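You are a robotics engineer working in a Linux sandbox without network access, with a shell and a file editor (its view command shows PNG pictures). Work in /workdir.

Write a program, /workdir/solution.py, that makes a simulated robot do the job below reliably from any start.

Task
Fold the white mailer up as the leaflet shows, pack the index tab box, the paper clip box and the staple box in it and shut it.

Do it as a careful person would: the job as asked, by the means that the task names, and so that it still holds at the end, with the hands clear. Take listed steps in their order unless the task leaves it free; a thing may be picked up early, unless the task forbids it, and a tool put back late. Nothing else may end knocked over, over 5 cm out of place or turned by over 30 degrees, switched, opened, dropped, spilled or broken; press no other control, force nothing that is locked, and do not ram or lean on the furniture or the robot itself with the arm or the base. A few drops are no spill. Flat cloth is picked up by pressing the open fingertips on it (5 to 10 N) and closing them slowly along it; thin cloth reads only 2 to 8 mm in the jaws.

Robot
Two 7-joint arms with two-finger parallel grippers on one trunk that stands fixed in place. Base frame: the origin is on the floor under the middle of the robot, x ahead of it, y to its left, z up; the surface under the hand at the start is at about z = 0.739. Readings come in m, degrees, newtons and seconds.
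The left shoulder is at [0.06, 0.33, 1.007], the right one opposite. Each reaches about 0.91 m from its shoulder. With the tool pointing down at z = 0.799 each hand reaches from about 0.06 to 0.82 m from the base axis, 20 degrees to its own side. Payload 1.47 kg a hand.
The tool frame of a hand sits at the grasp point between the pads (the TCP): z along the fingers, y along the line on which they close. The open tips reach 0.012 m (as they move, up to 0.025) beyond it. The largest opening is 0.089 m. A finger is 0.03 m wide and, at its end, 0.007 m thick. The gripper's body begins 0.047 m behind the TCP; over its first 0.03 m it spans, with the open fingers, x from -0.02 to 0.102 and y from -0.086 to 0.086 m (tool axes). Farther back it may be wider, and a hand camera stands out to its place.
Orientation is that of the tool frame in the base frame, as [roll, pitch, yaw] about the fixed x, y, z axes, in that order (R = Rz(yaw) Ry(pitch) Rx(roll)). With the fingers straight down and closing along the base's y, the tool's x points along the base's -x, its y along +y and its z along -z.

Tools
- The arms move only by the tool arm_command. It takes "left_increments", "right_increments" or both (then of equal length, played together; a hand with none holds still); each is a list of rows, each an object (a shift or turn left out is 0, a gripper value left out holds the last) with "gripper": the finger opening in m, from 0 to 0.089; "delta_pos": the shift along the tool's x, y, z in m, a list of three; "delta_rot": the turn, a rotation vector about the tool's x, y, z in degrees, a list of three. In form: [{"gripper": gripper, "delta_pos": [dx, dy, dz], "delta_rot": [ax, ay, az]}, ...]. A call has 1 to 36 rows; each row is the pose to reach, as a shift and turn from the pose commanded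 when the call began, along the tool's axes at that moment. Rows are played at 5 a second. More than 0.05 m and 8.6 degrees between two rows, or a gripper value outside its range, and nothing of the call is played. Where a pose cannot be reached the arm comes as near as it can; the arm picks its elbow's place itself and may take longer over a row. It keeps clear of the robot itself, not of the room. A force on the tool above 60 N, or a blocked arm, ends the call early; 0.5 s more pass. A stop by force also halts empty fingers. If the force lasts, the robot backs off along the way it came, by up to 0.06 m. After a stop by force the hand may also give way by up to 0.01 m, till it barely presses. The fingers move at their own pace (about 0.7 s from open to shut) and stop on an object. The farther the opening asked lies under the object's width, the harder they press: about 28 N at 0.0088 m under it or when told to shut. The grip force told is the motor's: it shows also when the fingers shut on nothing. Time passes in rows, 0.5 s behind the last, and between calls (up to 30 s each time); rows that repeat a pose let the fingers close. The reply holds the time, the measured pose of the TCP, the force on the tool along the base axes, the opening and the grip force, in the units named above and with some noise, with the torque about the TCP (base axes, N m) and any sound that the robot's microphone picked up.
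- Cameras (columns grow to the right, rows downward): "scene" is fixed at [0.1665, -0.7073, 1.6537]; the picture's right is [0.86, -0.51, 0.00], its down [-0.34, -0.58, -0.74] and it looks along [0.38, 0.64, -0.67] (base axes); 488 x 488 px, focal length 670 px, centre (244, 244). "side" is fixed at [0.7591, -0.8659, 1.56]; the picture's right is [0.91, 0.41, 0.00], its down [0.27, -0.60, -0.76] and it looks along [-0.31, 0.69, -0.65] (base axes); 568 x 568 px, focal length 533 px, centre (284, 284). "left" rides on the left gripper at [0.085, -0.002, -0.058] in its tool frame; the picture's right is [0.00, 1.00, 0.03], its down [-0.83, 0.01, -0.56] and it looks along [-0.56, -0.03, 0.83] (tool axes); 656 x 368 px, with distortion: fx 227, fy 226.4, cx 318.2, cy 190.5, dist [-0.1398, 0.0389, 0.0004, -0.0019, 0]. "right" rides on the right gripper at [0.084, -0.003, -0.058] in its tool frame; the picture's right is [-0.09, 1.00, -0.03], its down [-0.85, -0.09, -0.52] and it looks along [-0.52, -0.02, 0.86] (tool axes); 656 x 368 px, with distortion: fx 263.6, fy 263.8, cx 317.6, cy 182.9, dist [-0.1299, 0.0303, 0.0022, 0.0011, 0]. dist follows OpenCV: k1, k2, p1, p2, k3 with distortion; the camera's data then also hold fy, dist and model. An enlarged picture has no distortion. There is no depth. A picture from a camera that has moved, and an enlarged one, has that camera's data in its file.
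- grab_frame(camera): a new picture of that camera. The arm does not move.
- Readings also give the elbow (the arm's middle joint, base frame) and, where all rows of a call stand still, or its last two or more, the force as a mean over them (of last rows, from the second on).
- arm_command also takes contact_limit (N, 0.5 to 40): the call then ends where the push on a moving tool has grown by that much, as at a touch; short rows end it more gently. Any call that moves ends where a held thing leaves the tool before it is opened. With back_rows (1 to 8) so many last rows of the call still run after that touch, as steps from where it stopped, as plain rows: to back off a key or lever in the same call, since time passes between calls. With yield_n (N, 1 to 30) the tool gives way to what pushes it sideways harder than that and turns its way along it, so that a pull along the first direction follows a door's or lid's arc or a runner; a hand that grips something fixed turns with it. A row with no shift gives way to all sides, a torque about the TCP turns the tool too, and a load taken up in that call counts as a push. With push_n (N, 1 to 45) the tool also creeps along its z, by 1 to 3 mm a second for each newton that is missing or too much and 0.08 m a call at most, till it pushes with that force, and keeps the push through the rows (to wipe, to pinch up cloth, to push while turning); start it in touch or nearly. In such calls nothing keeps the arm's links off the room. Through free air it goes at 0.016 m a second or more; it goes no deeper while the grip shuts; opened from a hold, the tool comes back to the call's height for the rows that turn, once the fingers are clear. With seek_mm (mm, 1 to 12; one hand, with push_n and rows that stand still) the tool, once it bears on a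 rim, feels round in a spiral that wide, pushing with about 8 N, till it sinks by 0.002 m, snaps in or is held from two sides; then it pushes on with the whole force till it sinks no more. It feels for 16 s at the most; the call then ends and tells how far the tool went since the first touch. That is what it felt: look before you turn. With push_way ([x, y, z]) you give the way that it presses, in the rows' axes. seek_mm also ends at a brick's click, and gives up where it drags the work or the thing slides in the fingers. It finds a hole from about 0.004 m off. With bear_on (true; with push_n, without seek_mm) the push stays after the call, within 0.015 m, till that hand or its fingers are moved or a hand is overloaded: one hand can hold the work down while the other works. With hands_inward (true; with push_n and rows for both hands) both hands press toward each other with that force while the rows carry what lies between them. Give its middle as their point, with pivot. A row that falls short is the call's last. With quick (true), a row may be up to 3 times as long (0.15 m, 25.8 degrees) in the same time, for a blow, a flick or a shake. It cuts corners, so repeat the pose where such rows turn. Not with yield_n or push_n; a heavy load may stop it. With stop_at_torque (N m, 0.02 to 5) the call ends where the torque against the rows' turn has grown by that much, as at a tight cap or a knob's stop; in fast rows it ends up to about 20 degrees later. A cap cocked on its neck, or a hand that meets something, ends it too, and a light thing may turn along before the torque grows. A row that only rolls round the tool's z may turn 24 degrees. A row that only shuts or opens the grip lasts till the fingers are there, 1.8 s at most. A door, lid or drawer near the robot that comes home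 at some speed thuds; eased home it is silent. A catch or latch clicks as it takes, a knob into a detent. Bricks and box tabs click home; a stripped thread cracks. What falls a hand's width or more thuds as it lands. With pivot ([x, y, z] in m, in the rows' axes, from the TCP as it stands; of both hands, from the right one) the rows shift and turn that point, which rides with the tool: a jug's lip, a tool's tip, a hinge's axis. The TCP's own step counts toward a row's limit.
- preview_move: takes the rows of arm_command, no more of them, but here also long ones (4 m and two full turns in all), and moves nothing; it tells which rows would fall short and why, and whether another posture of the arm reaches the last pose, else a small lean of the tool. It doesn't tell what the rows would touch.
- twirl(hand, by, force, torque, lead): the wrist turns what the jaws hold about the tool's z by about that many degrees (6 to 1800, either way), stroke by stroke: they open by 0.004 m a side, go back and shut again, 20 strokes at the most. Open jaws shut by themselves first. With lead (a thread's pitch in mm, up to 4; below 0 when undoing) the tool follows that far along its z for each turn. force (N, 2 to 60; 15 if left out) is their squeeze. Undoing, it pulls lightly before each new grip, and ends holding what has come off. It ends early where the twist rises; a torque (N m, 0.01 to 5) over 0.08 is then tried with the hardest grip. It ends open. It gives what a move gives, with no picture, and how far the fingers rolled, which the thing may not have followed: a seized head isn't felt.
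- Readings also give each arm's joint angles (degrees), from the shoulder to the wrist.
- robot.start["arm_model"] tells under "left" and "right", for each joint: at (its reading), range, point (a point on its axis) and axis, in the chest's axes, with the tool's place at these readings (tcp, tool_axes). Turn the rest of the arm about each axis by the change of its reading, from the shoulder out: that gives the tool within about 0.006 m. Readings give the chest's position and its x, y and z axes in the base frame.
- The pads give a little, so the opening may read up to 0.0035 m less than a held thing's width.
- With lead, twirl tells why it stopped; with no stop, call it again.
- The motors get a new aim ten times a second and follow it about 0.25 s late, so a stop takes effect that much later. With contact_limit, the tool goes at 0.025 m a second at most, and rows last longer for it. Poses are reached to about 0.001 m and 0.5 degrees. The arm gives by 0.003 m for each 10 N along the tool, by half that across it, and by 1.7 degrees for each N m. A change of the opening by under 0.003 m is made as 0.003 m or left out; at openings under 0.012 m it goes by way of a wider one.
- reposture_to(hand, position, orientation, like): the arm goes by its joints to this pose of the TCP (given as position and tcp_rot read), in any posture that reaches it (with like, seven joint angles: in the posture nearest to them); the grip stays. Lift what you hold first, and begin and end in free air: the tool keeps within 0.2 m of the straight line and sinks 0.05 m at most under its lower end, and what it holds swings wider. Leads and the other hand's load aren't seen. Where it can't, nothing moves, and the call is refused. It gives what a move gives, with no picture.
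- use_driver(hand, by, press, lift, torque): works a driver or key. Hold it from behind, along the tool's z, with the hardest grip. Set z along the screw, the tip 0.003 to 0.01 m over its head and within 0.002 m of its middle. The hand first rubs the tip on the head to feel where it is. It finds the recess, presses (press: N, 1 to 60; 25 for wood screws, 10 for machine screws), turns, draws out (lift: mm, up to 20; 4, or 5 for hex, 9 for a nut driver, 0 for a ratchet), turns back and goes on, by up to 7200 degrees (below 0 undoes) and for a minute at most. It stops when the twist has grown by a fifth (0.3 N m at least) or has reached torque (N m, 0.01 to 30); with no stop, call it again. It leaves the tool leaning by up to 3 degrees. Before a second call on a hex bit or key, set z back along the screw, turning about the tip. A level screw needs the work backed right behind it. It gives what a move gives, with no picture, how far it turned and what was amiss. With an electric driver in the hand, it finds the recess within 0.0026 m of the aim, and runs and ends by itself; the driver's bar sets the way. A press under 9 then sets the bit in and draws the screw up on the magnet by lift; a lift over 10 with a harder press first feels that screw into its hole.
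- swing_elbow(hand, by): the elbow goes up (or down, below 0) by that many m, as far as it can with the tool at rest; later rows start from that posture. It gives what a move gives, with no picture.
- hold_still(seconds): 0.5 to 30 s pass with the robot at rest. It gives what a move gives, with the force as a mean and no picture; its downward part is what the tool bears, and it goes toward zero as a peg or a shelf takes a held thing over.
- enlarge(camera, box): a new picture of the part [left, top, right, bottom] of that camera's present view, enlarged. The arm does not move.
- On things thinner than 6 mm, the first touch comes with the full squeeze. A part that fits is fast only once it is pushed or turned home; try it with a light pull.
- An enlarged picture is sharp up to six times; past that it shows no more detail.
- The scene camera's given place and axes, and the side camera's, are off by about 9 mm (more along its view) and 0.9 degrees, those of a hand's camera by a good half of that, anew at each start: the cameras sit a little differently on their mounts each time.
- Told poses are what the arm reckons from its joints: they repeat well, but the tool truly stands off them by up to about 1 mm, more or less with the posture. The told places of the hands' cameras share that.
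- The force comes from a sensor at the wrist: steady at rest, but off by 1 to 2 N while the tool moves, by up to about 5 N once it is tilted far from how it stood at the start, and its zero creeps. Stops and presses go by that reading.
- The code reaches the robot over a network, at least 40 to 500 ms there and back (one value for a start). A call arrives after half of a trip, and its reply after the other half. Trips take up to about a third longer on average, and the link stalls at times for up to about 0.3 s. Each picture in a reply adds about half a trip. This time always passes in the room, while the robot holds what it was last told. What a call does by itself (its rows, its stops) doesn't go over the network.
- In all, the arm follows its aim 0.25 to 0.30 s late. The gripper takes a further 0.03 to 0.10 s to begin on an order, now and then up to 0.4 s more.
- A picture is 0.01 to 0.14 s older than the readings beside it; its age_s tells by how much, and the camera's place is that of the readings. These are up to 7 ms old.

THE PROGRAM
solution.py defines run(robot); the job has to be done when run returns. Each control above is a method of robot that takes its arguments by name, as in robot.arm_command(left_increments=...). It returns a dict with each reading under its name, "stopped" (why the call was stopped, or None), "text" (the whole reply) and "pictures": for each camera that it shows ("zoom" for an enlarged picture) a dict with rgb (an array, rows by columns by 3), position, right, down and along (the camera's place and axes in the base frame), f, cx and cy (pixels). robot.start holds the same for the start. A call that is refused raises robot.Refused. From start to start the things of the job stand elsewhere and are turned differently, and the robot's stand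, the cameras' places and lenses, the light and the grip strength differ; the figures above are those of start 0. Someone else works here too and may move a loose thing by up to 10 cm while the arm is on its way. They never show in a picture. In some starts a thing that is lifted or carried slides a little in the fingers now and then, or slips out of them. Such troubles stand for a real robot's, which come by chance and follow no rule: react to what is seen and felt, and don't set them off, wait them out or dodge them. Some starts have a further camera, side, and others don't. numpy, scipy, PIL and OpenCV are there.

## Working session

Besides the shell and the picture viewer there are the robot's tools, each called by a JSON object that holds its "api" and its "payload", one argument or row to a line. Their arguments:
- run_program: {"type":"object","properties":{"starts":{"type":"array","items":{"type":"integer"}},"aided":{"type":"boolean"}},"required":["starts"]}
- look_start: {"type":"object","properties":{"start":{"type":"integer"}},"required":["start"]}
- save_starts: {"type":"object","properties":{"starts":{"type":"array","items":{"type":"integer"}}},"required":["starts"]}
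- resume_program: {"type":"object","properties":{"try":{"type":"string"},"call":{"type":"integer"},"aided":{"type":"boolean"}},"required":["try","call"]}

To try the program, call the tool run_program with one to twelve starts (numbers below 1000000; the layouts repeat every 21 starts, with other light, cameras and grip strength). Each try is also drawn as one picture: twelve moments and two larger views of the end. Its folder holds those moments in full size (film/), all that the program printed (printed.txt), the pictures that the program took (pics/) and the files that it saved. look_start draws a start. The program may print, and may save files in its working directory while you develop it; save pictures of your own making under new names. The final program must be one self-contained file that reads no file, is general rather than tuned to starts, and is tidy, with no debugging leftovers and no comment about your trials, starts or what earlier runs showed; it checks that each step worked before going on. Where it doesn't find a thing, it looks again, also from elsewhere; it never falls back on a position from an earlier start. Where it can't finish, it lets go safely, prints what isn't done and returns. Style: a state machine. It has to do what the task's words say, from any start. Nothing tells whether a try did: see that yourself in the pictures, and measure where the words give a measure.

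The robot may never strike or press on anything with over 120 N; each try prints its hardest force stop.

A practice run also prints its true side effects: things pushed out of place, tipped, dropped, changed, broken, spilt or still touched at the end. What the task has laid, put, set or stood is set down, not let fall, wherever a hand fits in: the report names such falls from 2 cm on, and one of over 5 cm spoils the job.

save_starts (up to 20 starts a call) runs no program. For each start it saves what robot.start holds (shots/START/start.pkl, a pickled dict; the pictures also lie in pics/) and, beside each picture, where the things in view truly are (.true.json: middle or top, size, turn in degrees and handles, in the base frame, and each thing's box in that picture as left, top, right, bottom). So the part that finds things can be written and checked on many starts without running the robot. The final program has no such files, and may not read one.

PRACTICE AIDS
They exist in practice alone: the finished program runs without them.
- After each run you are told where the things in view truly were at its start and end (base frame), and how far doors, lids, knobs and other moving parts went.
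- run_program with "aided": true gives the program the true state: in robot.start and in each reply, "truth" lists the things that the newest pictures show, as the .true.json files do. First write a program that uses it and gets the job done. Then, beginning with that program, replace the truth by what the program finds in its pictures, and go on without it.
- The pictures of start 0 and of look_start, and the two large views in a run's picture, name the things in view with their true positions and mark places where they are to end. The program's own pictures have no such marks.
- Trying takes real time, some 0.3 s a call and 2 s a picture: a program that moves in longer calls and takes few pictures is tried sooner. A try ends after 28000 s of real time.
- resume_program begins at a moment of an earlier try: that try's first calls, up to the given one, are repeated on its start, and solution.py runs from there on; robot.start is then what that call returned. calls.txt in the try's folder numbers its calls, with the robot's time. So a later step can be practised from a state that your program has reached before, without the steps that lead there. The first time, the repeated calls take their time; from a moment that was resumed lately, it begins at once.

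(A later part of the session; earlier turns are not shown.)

View /workdir/runs/133_start345/film.png

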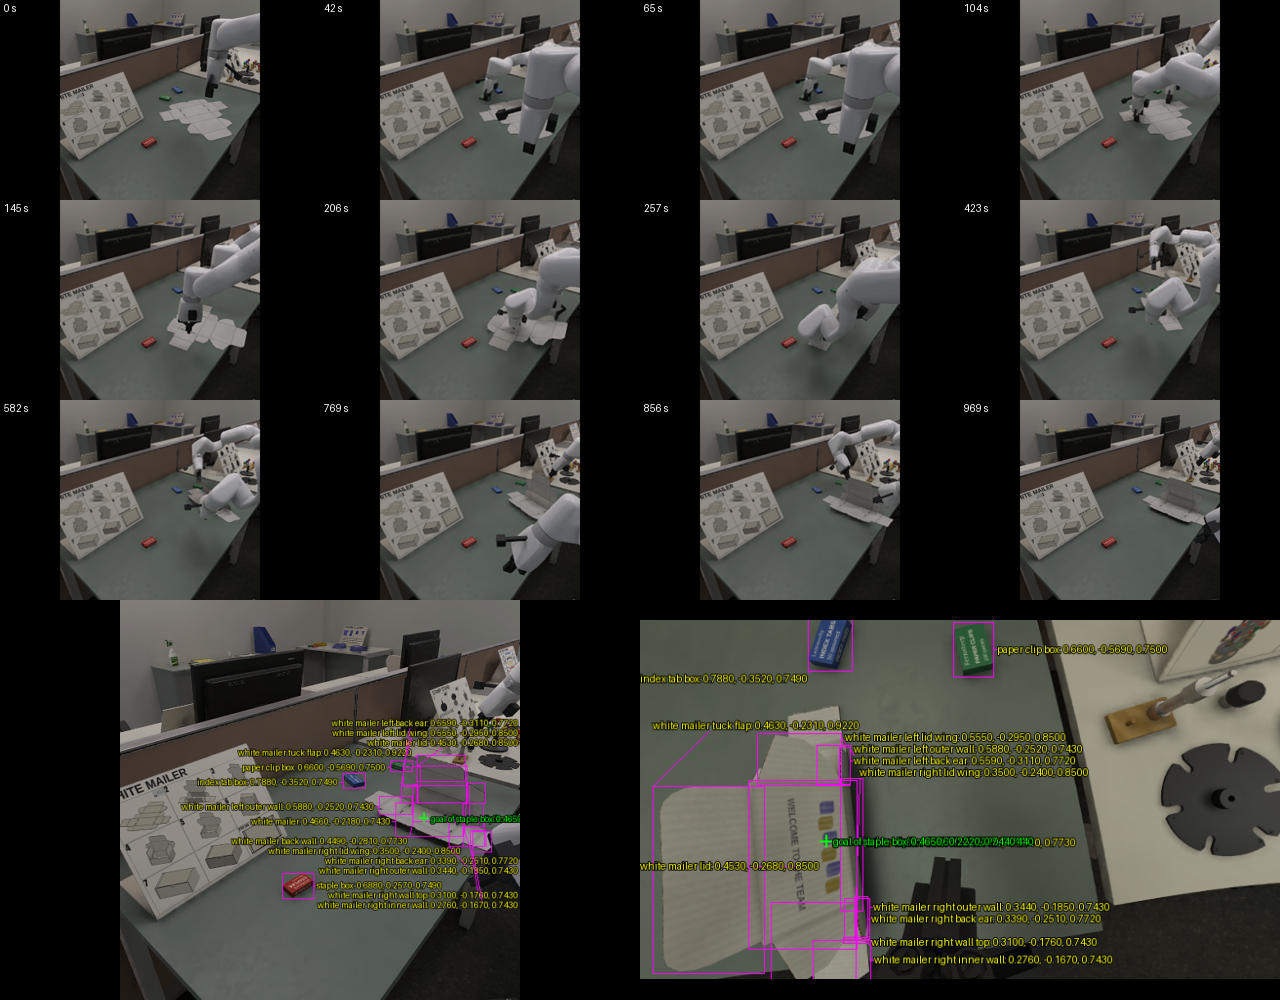

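View /workdir/runs/133_start346/film.png

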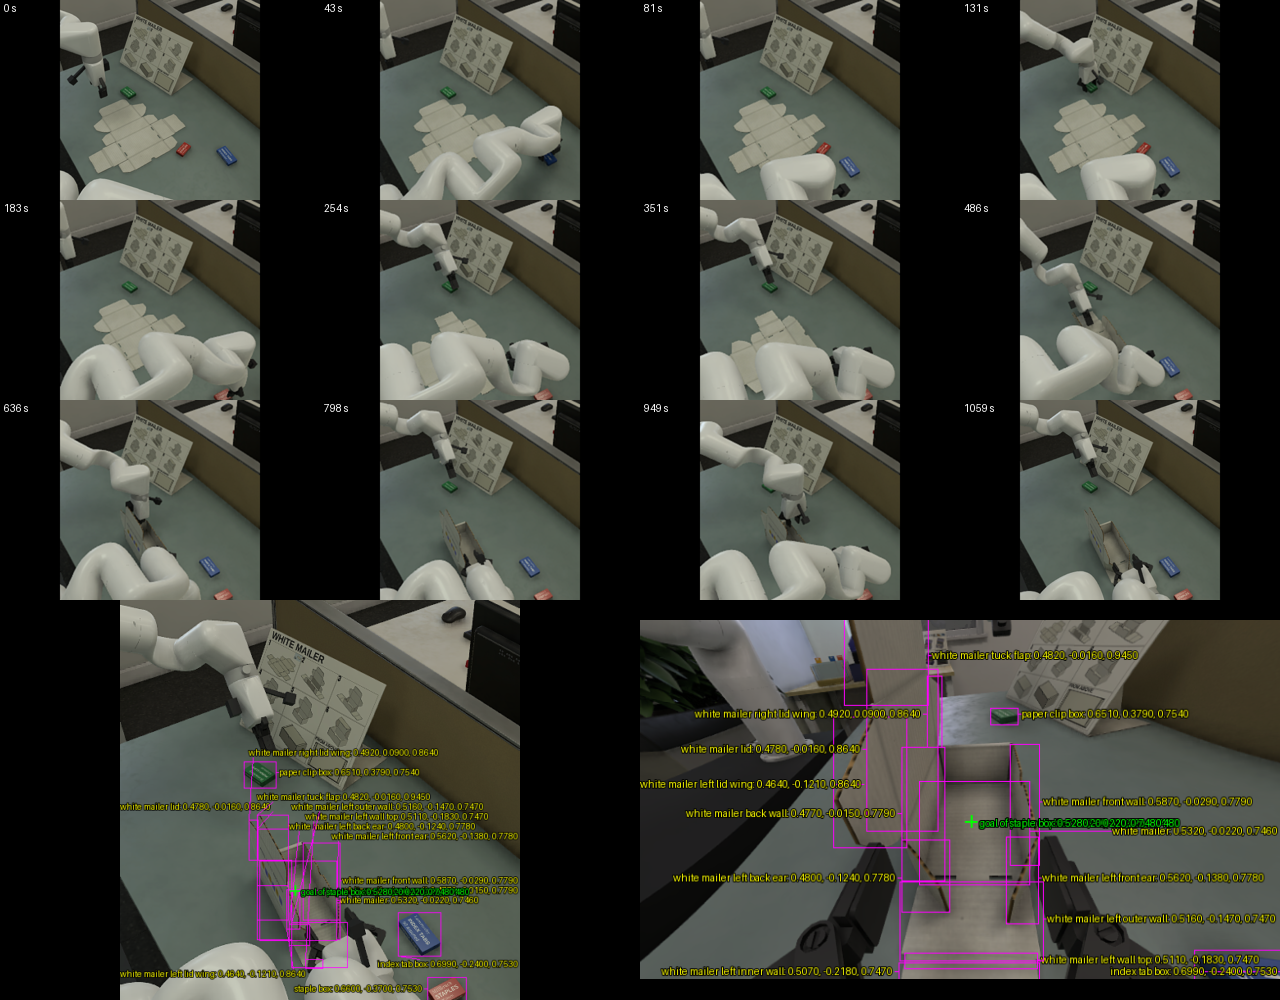

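```bash
cd /workdir; cat src/e_scene.py; cat dev/mk.sh; ls dev; ls runs/133_start345 runs/133_start345/pics | head -30; cat /tmp/sheet.py
```

```text
class Scene:
    """What is known of the mailer, the boxes and the desk, kept up to date from pictures."""
    VIEWPOINTS = [((0.48, 0.25, 1.08), (0, 25, 180)), ((0.56, 0.2, 1.03), (75, 15, 230)),
                  ((0.55, 0.3, 1.02), (-70, 45, 130)), ((0.55, 0.17, 1.0), (0, 0, 0)),
                  ((0.62, 0.2, 1.08), (0, 50, 180)), ((0.42, 0.45, 1.05), (30, 30, 200))]
    PARTLY, LIKELY, SURE = 0.45, 0.54, 0.65     # shares of a thing's edges that the pictures confirm

    def __init__(self, hands):
        self.hands = hands
        self.mailer = self.work_place = self.plan = self.margin = None
        self.boxes, self.carried, self.packed, self.views = {}, set(), [], []

    def look_round(self):
        """Take the hands from one high viewpoint to the next; yields all views so far."""
        self.views = []
        for place, axes in self.VIEWPOINTS:
            poses = {side: Pose(np.multiply(place, (1, side, 1)), hand_axes(*np.multiply(axes, (side, 1, side))), 0)
                     for side in SIDES}
            if self.views:
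                self.hands.fly({side: [pose] for side, pose in poses.items()})
            else:
                for side, pose in poses.items():
                    self.hands.unwind(side, pose)
            self.views = self.views + self.hands.look(*SIDES)
            yield self.views

    def survey(self):
        """Find everything. The flat blank also shows how the cameras sit and how high the desk is."""
        for views in self.look_round():
            if len(views) < 8:
                continue
            mailer = self.mailer = find_blank(views[:2] + views[6:], ROUGH_DESK_HEIGHT)
            fit(mailer, views, dict(x=0.02, y=0.02, z=0.01, yaw=3), (12, 8, 5, 3, 1.5, 1.5),
                [self.hands[side].errors for side in SIDES])
            self.boxes = {name: find_box(SmallBox(name, 0, 0, mailer['z'], 0), views, mailer) for name in BOX_SIZES}
            worst_box = min(sureness(box, views, mailer) for box in self.boxes.values())
            if min(agreement(mailer, views), worst_box) > self.SURE:
                self.plan = Plan(mailer['z'], 0.005)
                self.margin = desk_margin(self.plan, views, mailer, self.boxes.values())
                return
        raise Failure('the flat mailer and the three boxes were not all found')

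    def locate(self, unsure=()):
        """Look how the mailer lies and is folded. Returns how far it is from where it was thought to be."""
        self.views = self.hands.look(*SIDES)
        found = find_mailer(self.mailer, self.views, unsure)
        if agreement(found, self.views) < self.LIKELY:
            raise Failure('the mailer is not seen as it should be')
        moved = norm(found.to_base(X / 10) - self.mailer.to_base(X / 10))
        self.mailer.state.update(found.state)
        return moved

    def find_again(self):
        """Study the mailer afresh from beside it. If it is not there, seek it from high up first."""
        def study():
            self.turn_hands({side: self.ready(side) for side in SIDES})
            self.hands.fly({side: [self.ready(side)] for side in SIDES})
            self.locate(PANELS)

        try:
            study()
        except Failure:
            self.rise()
            *_, views = self.look_round()
            self.mailer.state.update(find_mailer(self.mailer, views, ()).state)
            study()

    def check(self, folds):
        """Look whether panels stand as they should. folds: name -> (likely, least, greatest) angle."""
        self.mailer.state.update({name: angles[0] for name, angles in folds.items()})
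        self.locate(folds)
        for name, (_, least, greatest) in folds.items():
            if not least <= self.mailer[name] <= greatest:
                raise Failure('the panel %s stands at %d degrees' % (name, self.mailer[name]))

    def locate_box(self, name, views, if_unmoved=SURE):
        """Whether these views show a box for sure; its place is then brought up to date."""
        box = find_box(self.boxes[name], views, self.mailer)
        unmoved = norm(box.origin - self.boxes[name].origin) < 0.008
        if sureness(box, views, self.mailer) > (if_unmoved if unmoved else self.SURE):
            self.boxes[name] = box
        return self.boxes[name] is box

    def sees_box(self, name, side):
        """Locate a box from close by, where glare may blot out a part of it."""
        return self.locate_box(name, self.hands.look(side), self.PARTLY)

    def approach(self, ways):
        """Fly along ways(), and follow the mailer if it has been moved in the meantime."""
        self.hands.fly(ways())
        for _ in range(3):
            if self.locate() < 0.005:
                return
            self.hands.fly({side: way[-1:] for side, way in ways().items()})
        raise Failure('the mailer does not keep still')

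    def headroom(self):
        """The height at which a hand passes over everything."""
        return self.mailer['z'] + (0.28 if self.mailer['back'] > 20 else 0.18)

    def rise(self):
        top = self.headroom()
        ways = {side: [arm.drawn_in(arm.shifted(UP * (top - arm.aim.p[2])))]
                for side, arm in self.hands.arms.items() if arm.aim.p[2] < top - 0.01}
        if ways:
            self.hands.fly(ways)

    def turn_hands(self, poses):
        """Turn the hands as in these poses, high up and each out on its own side."""
        def outside(side, pose):
            place = pose.p[0], side * max(side * pose.p[1], 0.26), self.headroom()
            return self.hands[side].drawn_in(pose._replace(p=np.array(place)))

        self.rise()
        self.hands.fly({side: [outside(side, arm.aim)] for side, arm in self.hands.arms.items()})
        for side, pose in poses.items():
            self.hands.unwind(side, outside(side, pose))

    def ready(self, side):
        """Where a hand waits beside the mailer, clear of all panels and with a good view of them."""
        return self.hands[side].drawn_in(self.mailer.pose([0.21, -0.07, 0.12], hand_axes(-90, 45, 0), side=side))
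#!/bin/bash
# dev build: dev/mk.sh "D.CHEAT=True; ..."
echo "$1" > /tmp/opts.py; /workdir/dev/build.sh /workdir/dev/wrap.py /tmp/opts.py
__pycache__
all.sh
arm.py
bench.py
brief.sh
build.sh
clr.py
data.py
draw.sh
ed.py
ev.py
geo.py
gr.py
gr2.py
grips.py
lib.py
lidbench.py
mk.sh
py
rs.py
s1_base.py
s2_walls.py
s3_side.py
s4_lid.py
sec.sh
show.sh
sol.py
vt.py
wrap.py
runs/133_start345:
calls.txt
film
film.png
pics
printed.txt
solution.py

runs/133_start345/pics:
000_left.json
000_left.png
000_right.json
000_right.png
000_scene.json
000_scene.png
000_side.json
000_side.png
007_left.json
007_left.png
008_right.json
008_right.png
010_left.json
010_left.png
011_right.json
011_right.png
014_left.json
014_left.png
015_right.json
015_right.png
017_left.json
import sys,glob,cv2,numpy as np,json
d=sys.argv[1]; a,b=int(sys.argv[2]),int(sys.argv[3]); cols=int(sys.argv[4]) if len(sys.argv)>4 else 4
fs=sorted(glob.glob('/workdir/runs/%s/pics/*.png'%d)); fs=[f for f in fs if 'left' in f or 'right' in f][a:b]
w=1600//cols; h=w*368//656; ims=[]
for f in fs:
    im=cv2.resize(cv2.imread(f),(w,h),interpolation=cv2.INTER_AREA); cv2.putText(im,f.split('/')[-1][:-4],(4,16),0,.55,(0,255,255),1); ims.append(im)
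while len(ims)%cols: ims.append(ims[0]*0)
cv2.imwrite('/tmp/sheet.png',np.vstack([np.hstack(ims[i:i+cols]) for i in range(0,len(ims),cols)]))
```

```bash
cd /workdir && ls runs/133_start345/pics/*.png | grep -E "left|right" | xargs -n1 basename | sed 's/.png//' | tr '\n' ' '; echo; echo; ls runs/133_start346/pics/*.png | grep -E "left|right" | xargs -n1 basename | sed 's/.png//' | tr '\n' ' '; echo; cat dev/wrap.py
```

```text
000_left 000_right 007_left 008_right 010_left 011_right 014_left 015_right 017_left 018_right 025_right 028_right 070_right 081_left 082_right 097_left 098_right 107_left 108_right 122_left 123_right 125_left 126_right 129_left 130_right 132_left 133_right 135_left 136_right 146_left 147_right 152_left 153_right 169_left 170_right 173_left 174_right 192_left 193_right 196_left 197_right 202_left 203_right 206_left 207_right 220_left 221_right 232_left 233_right 242_left 243_right 254_left 255_right 264_left 265_right 276_left 277_right 285_left 286_right 288_left 289_right 292_left 293_right 295_left 296_right 298_left 299_right 301_left 302_right 308_right 311_right 341_right 350_left 351_right 361_left 362_right 373_left 374_right 382_left 383_right 385_left 386_right 388_left 389_right 391_left 392_right 395_left 396_right 398_left 399_right 404_right 407_right 441_right 454_left 455_right 457_left 458_right 460_left 461_right 463_left 464_right 466_left 467_right 469_left 470_right 478_left 479_right 488_left 489_right 500_left 501_right 508_left 509_right 511_left 512_right 514_left 515_right 517_left 518_right 520_left 521_right 523_left 524_right 536_left 537_right 539_left 540_right 542_left 543_right 545_left 546_right 548_left 549_right 551_left 552_right 

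000_left 000_right 006_left 007_right 010_left 011_right 013_left 014_right 017_left 018_right 025_right 028_right 061_right 069_left 072_left 110_left 117_right 121_right 150_right 159_left 160_right 173_left 174_right 183_left 184_right 197_left 198_right 201_left 202_right 204_left 205_right 207_left 208_right 210_left 211_right 220_left 221_right 226_left 227_right 244_left 245_right 247_left 248_right 264_left 265_right 271_left 272_right 283_left 284_right 293_left 294_right 298_left 299_right 317_left 318_right 324_left 325_right 327_left 328_right 341_left 342_right 350_left 351_right 353_left 354_right 356_left 357_right 361_left 362_right 364_left 365_right 370_left 371_right 373_left 374_right 380_left 381_right 383_left 384_right 389_left 390_right 392_left 393_right 397_left 398_right 400_left 401_right 416_left 417_right 420_left 421_right 423_left 424_right 426_left 427_right 433_left 434_right 435_left 436_right 438_left 439_right 453_left 454_right 460_left 461_right 462_left 463_right 465_left 466_right 475_left 476_right 482_left 483_right 484_left 485_right 487_left 488_right 497_left 498_right 503_left 504_right 515_left 516_right 518_left 519_right 526_left 527_right 529_left 530_right 532_left 533_right 535_left 536_right 547_left 548_right 550_left 551_right 557_left 558_right 560_left 561_right 572_left 573_right 575_left 576_right 582_left 583_right 585_left 586_right 597_left 598_right 606_left 607_right 609_left 610_right 613_left 614_right 616_left 617_right 619_left 620_right 622_left 623_right 630_left 631_right 633_left 634_right 639_left 640_right 642_left 643_right 649_left 650_right 652_left 653_right 655_left 656_right 667_left 668_right 670_left 671_right 677_left 678_right 680_left 681_right 683_left 684_right 


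# ================= DEV WRAPPER (never in the final program)
import pickle, traceback, time, glob, sys
class D: un=[]; T={}; was={}; n=0; f=None; seen=[]; t=0; looks=[]; state=''; scene=None; CHEAT=False; FINE=(); RESUME=None; UNTIL=None; ONCE=False
def log(*a): print(*a,file=D.f,flush=True)
def fmt(v,k=1): return ' '.join('%.*f'%(k,x) for x in v)
TN={'front wall':'front','back wall':'back','lid':'lid','tuck flap':'tuck'}
for _s,_k in((1,'right '),(-1,'left ')): TN.update({_k+a:(b,_s) for a,b in(('front ear','front ear'),('back ear','back ear'),('outer wall','outer'),('wall top','rim'),('inner wall','inner'),('lid wing','wing'))})
def short(k): return k if isinstance(k,str) else ''.join(w[0] for w in k[0].split())+'+-'[k[1]<0]
def true_state():
    t=D.T.get('white mailer')
    if not t: return {}
    return dict(x=t['centre'][0],y=t['centre'][1],yaw=t['yaw'],**{}) | {TN[k]:v['now'] for k,v in D.T.items() if k in TN}
class Spy:
    def __init__(s,r): s.r=r; s.start=r.start; s.Refused=r.Refused; s.note(r.start)
    def note(s,r):
        D.t=r.get('time',D.t); D.seen=[]
        for t in r.get('truth',[]): k=t['name'].replace('white mailer ',''); D.T[k]=t; D.seen.append(k)
    def __getattr__(s,name):
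        def call(**kw):
            try: r=getattr(s.r,name)(**kw)
            except s.Refused as e: log('  REFUSED',name,str(e)[:150]); raise
            D.n+=1; s.note(r)
            if name=='grab_frame': return r
            fr=[f for f in traceback.extract_stack() if f.name not in('call','command','play','go','fly','take')][-1]
            msg='#%d t=%.0f %s'%(D.n,D.t,fr.name); m=D.scene and D.scene.mailer
            for h in('left','right'):
                if h+'_increments' in kw or kw.get('hand')==h:
                    R=Rotation.from_euler('xyz',r[h+'_tcp_rot'],degrees=True).as_matrix(); tip=np.array(r[h+'_position'])+(D.scene.hands[1 if h=='left' else -1].errors[6:] if D.scene else 0)+R[:,2]*tip_length(r[h+'_opening']); F=np.array(r[h+'_ft_force'])
                    msg+=' %s(%s) F(%s)'%(h[0].upper(),fmt((m.to_own(tip) if m else tip)*1000),fmt(F@m.axes if m else F,0))+(' o%.1f'%(r[h+'_opening']*1000)+('/%.0f'%r[h+'_grasp_force'] if r[h+'_grasp_force']>.5 else '') if r[h+'_opening']>.0004 else '')
            ex=' '.join(l for l in r['text'].split('\n') if not l.startswith(('left_','right_','chest','time','left joints','right joints','stops so far')))
            for u,v in(('the force on the tool changed by as much as was asked','TOUCH'),("; the commanded pose now lies on the row's line, as far along as the tool got",''),('hand out of reach, approached as far as the arm can','SHORT'),(' (1 is at the shoulder)',''),('; the commanded pose is now the measured one','')): ex=ex.replace(u,v)
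            ch=[]
            for k,v in true_state().items():
                if abs(v-D.was.get(k,0))>(.0015 if k in('x','y') else 1.5): D.was[k]=v; ch.append('%s=%.0f'%(short(k),v*1000 if k in('x','y') else v))
            for k in BOX_SIZES:
                if k in D.T and norm(np.subtract(D.T[k]['centre'],D.was.get(k,0)))>.0015: D.was[k]=D.T[k]['centre']; ch.append('%s(%s y%d t%d)'%(k[:3],fmt(np.array(D.was[k])*1000,0),D.T[k]['yaw'],D.T[k]['tilt']))
            if fr.name in D.FINE: ch=['%s=%.1f'%(short(TN[k]),D.T[k]['now']) for k in D.seen if k in TN and short(TN[k])[0] not in 'wlt']
            log(msg,ex[:160],'|',*ch)
            return r
        return call
def _wrap():
    look,locate,check,locate_box=Hands.look,Scene.locate,Scene.check,Scene.locate_box
    def look2(s,*sides):
        V=look(s,*sides); m=D.scene.mailer
        D.looks.append(dict(n=D.n,state=D.state,views=[(v.picture,v.errors.copy(),[tuple(h) for h in v.hands]) for v in V],prior=m and dict(m.state),true=true_state(),T=dict(D.T),fresh=[TN[k] for k in D.seen if k in TN],unsure=D.un,locked=m and set(m.locked),boxes={k:dict(b.state) for k,b in D.scene.boxes.items()}))
        return V
    def diff(s):
        t=true_state(); m=s.mailer
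        if not t: return fmt([m['x']*1000,m['y']*1000,m['yaw']])+' '+' '.join('%s=%.0f'%(short(k),m[k]) for k in PANELS if abs(m[k]-D.was.get(k,0))>3 and not D.was.update({k:m[k]}))
        return 'err(%s) '%fmt([(m['x']-t['x'])*1000,(m['y']-t['y'])*1000,wrap(m['yaw']-t['yaw'])])+' '.join('%s=%.0f/%.0f'%(short(k),m[k],t[k]) for k in PANELS if k in t and abs(m[k]-t[k])>4)
    def cheat(s):
        t=true_state(); m=s.mailer
        if D.CHEAT: m.state.update({k:v for k,v in t.items() if abs(wrap(m[k]-v))>(.003 if k in('x','y') else 2 if k=='yaw' else 8)})
    def locate2(s,*a,**k):
        D.un=list(a[0]) if a else []
        try: r=locate(s,*a,**k)
        except Failure:
            log('  LOOK%d FAILED'%(len(D.looks)-1))
            if not D.CHEAT: raise
            r=0
        log('  look%d %.2f'%(len(D.looks)-1,agreement(s.mailer,s.views)),diff(s)); cheat(s); return r
    def check2(s,folds,*a,**k):
        try: check(s,folds,*a,**k)
        except Failure as e:
            log('  CHECK FAILED',e)
            if not D.CHEAT: raise
        log('  check',*['%s=%.0f/%.0f'%(short(k),s.mailer[k],true_state().get(k,0)) for k in folds]); cheat(s)
        if D.CHEAT and any(not v[1]-5<=s.mailer[k]<=v[2]+5 for k,v in folds.items()): raise Failure('truly out of range')
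    def box2(s,name,views,*a):
        r=locate_box(s,name,views,*a); b=s.boxes[name]; t=D.T.get(name)
        if r or traceback.extract_stack()[-2].name!='intruders': log('  box%d'%(len(D.looks)-1),name[:5],r,'%.2f'%sureness(b,views,s.mailer),fmt(b.origin*1000,0),t and 'err(%s) %.1f size %s'%(fmt((b.origin-t['centre'])[:2]*1000),wrap(2*(b['yaw']-t['yaw']))/2,fmt((b.size-t['size'])*1000)))
        return r
    Hands.look,Scene.locate,Scene.check,Scene.locate_box=look2,locate2,check2,box2
    def spy(name,action):
        def act(scene,hands):
            D.scene=scene; D.state=name
            if D.RESUME:
                if name!=D.RESUME[1]: return
                S=pickle.load(open('/workdir/runs/%s/state_%s.pkl'%(D.RESUME[0],name),'rb')); D.RESUME=None; D.n=S['n']
                scene.mailer=Mailer(0,0,0,0).altered(S['mailer']); scene.mailer.locked=S.get('locked',{'base'}); scene.boxes={k:SmallBox(k,0,0,0,0).altered(v) for k,v in S['boxes'].items()}; scene.packed=[scene.boxes[k] for k in S['packed']]
                scene.plan=Plan(scene.mailer['z'],0.005); scene.margin=S['margin']; scene.work_place=scene.mailer.altered({})
                for side,(mount,aim,on) in S['arms'].items(): hands[side].errors[:len(mount)]=mount; hands[side].aim=Pose(*aim); hands[side].bearing_on=on
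            log('==',name,'call',D.n,'t=%.0f'%D.t,*([fmt(a.errors*np.repeat([1e3,1,1e3],3))+' |' for a in hands.arms.values()] if name in('calibrate','lift the front wall') else []))
            if scene.mailer and not glob.glob('state_%s.pkl'%name): pickle.dump(dict(n=D.n,mailer=scene.mailer.state,locked=scene.mailer.locked,boxes={k:b.state for k,b in scene.boxes.items()},packed=[b.name for b in scene.packed],margin=scene.margin,arms={s:(hands[s].errors,tuple(hands[s].aim),hands[s].bearing_on) for s in SIDES}),open('state_%s.pkl'%name,'wb'))
            if name==D.UNTIL: raise KeyboardInterrupt
            try: return action(scene,hands)
            except Failure as e:
                log('!! FAILURE',name,':',e)
                if D.ONCE: raise KeyboardInterrupt
                raise
        return act
    for k,v in STATES.items(): STATES[k]=v._replace(action=spy(k,v.action))
_keep0=keep_order
def keep_order(scene,hands):
    if not D.RESUME: _keep0(scene,hands)
_run=run
def run(robot):
    D.f=open('log.txt','w'); _wrap(); t0=time.time()
    try: _run(Spy(robot)); log('== END')
    except KeyboardInterrupt: pass
    except Failure: pass
    except Exception: log('!! CRASH',traceback.format_exc()[-900:])
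    finally:
        log('== time %.0f real %.0f cpu %.0f'%(D.t,time.time()-t0,time.process_time()))
        for L in D.looks: L['views']=[({**p,'rgb':cv2.imencode('.png',p['rgb'])[1]},m,h) for p,m,h in L['views']]
        pickle.dump(D.looks,open('looks.pkl','wb'))
```

```bash
cd /workdir
python3 /tmp/sheet.py 133_start345 39 63 4
```

```text
(no output)
```

View /tmp/sheet.png

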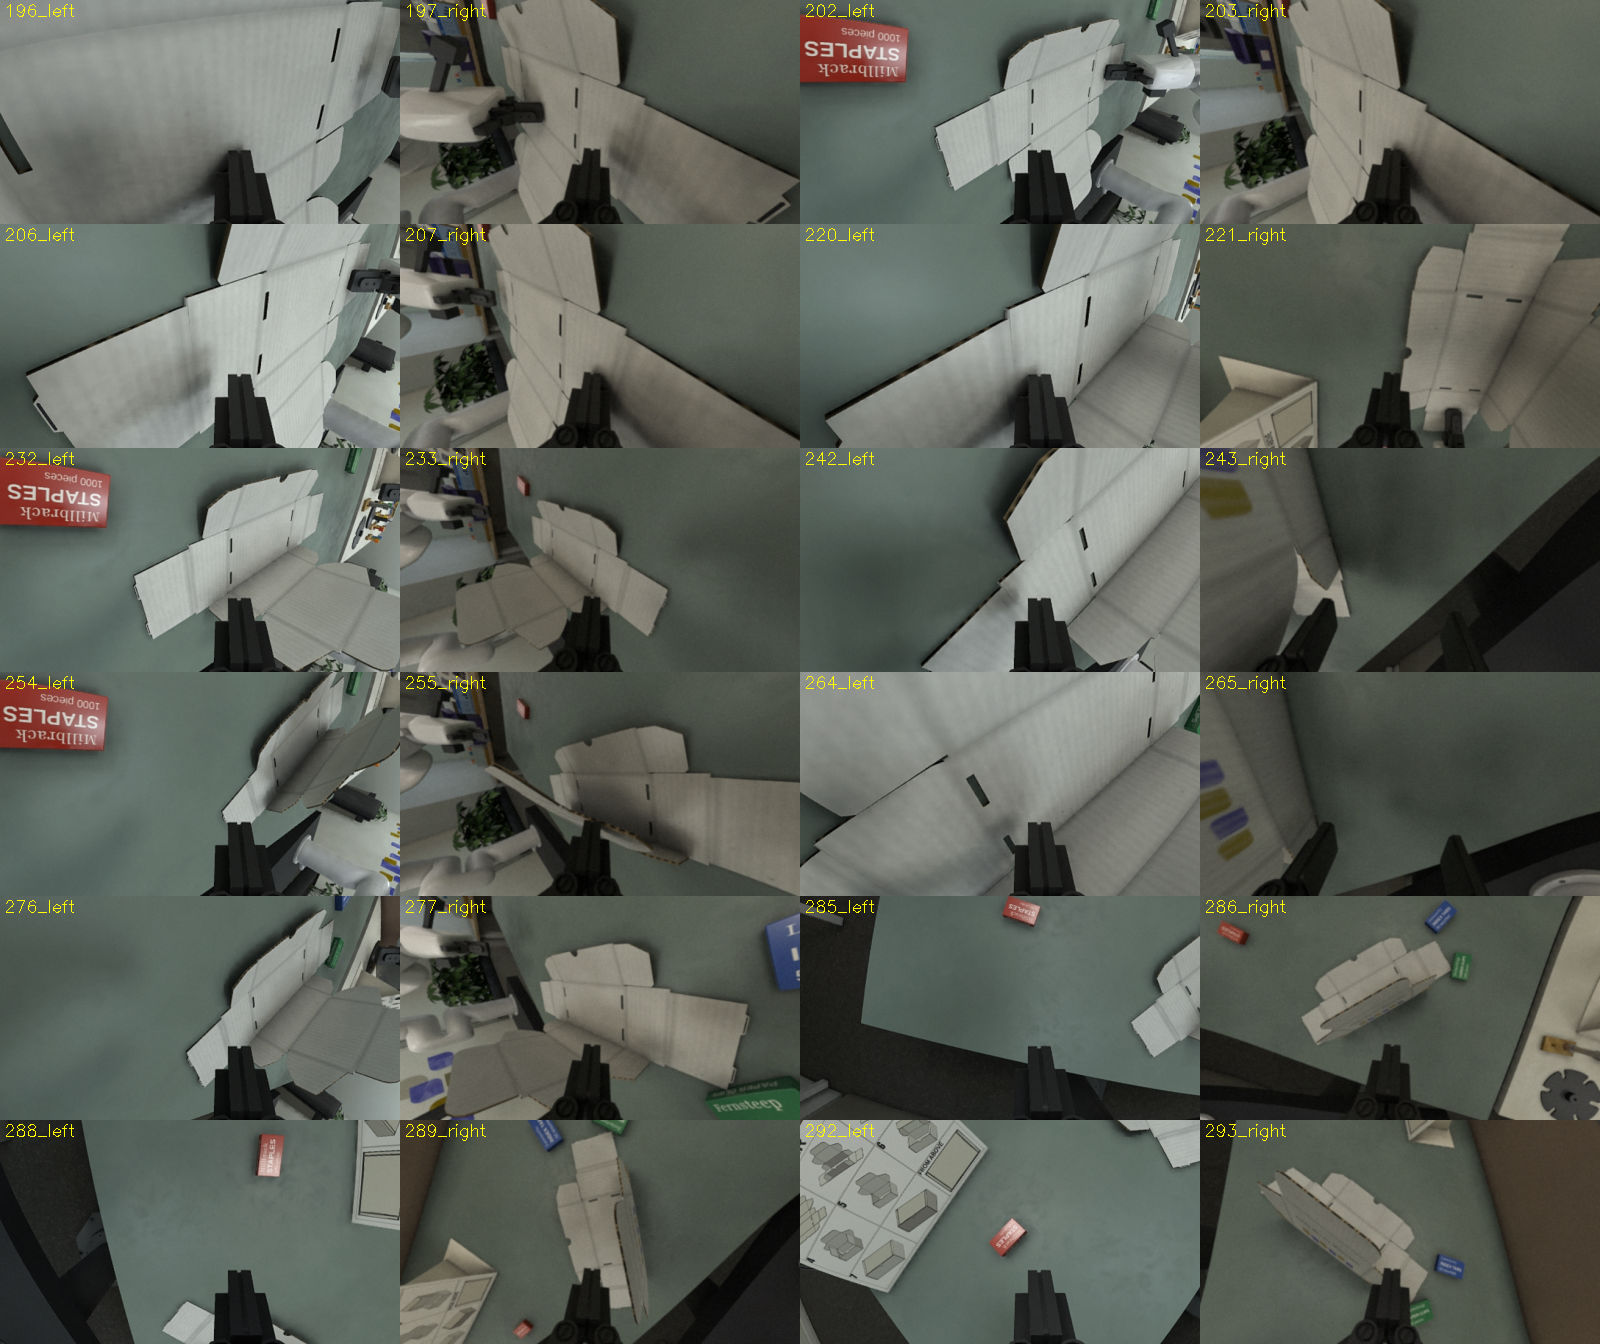

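```bash
cd /workdir && ls runs/133_start346/pics/*.png | grep -E "left|right" | grep -n -E "416_left|575_left"; python3 /tmp/sheet.py 133_start346 88 116 4
```

```text
88:runs/133_start346/pics/416_left.png
144:runs/133_start346/pics/575_left.png
```

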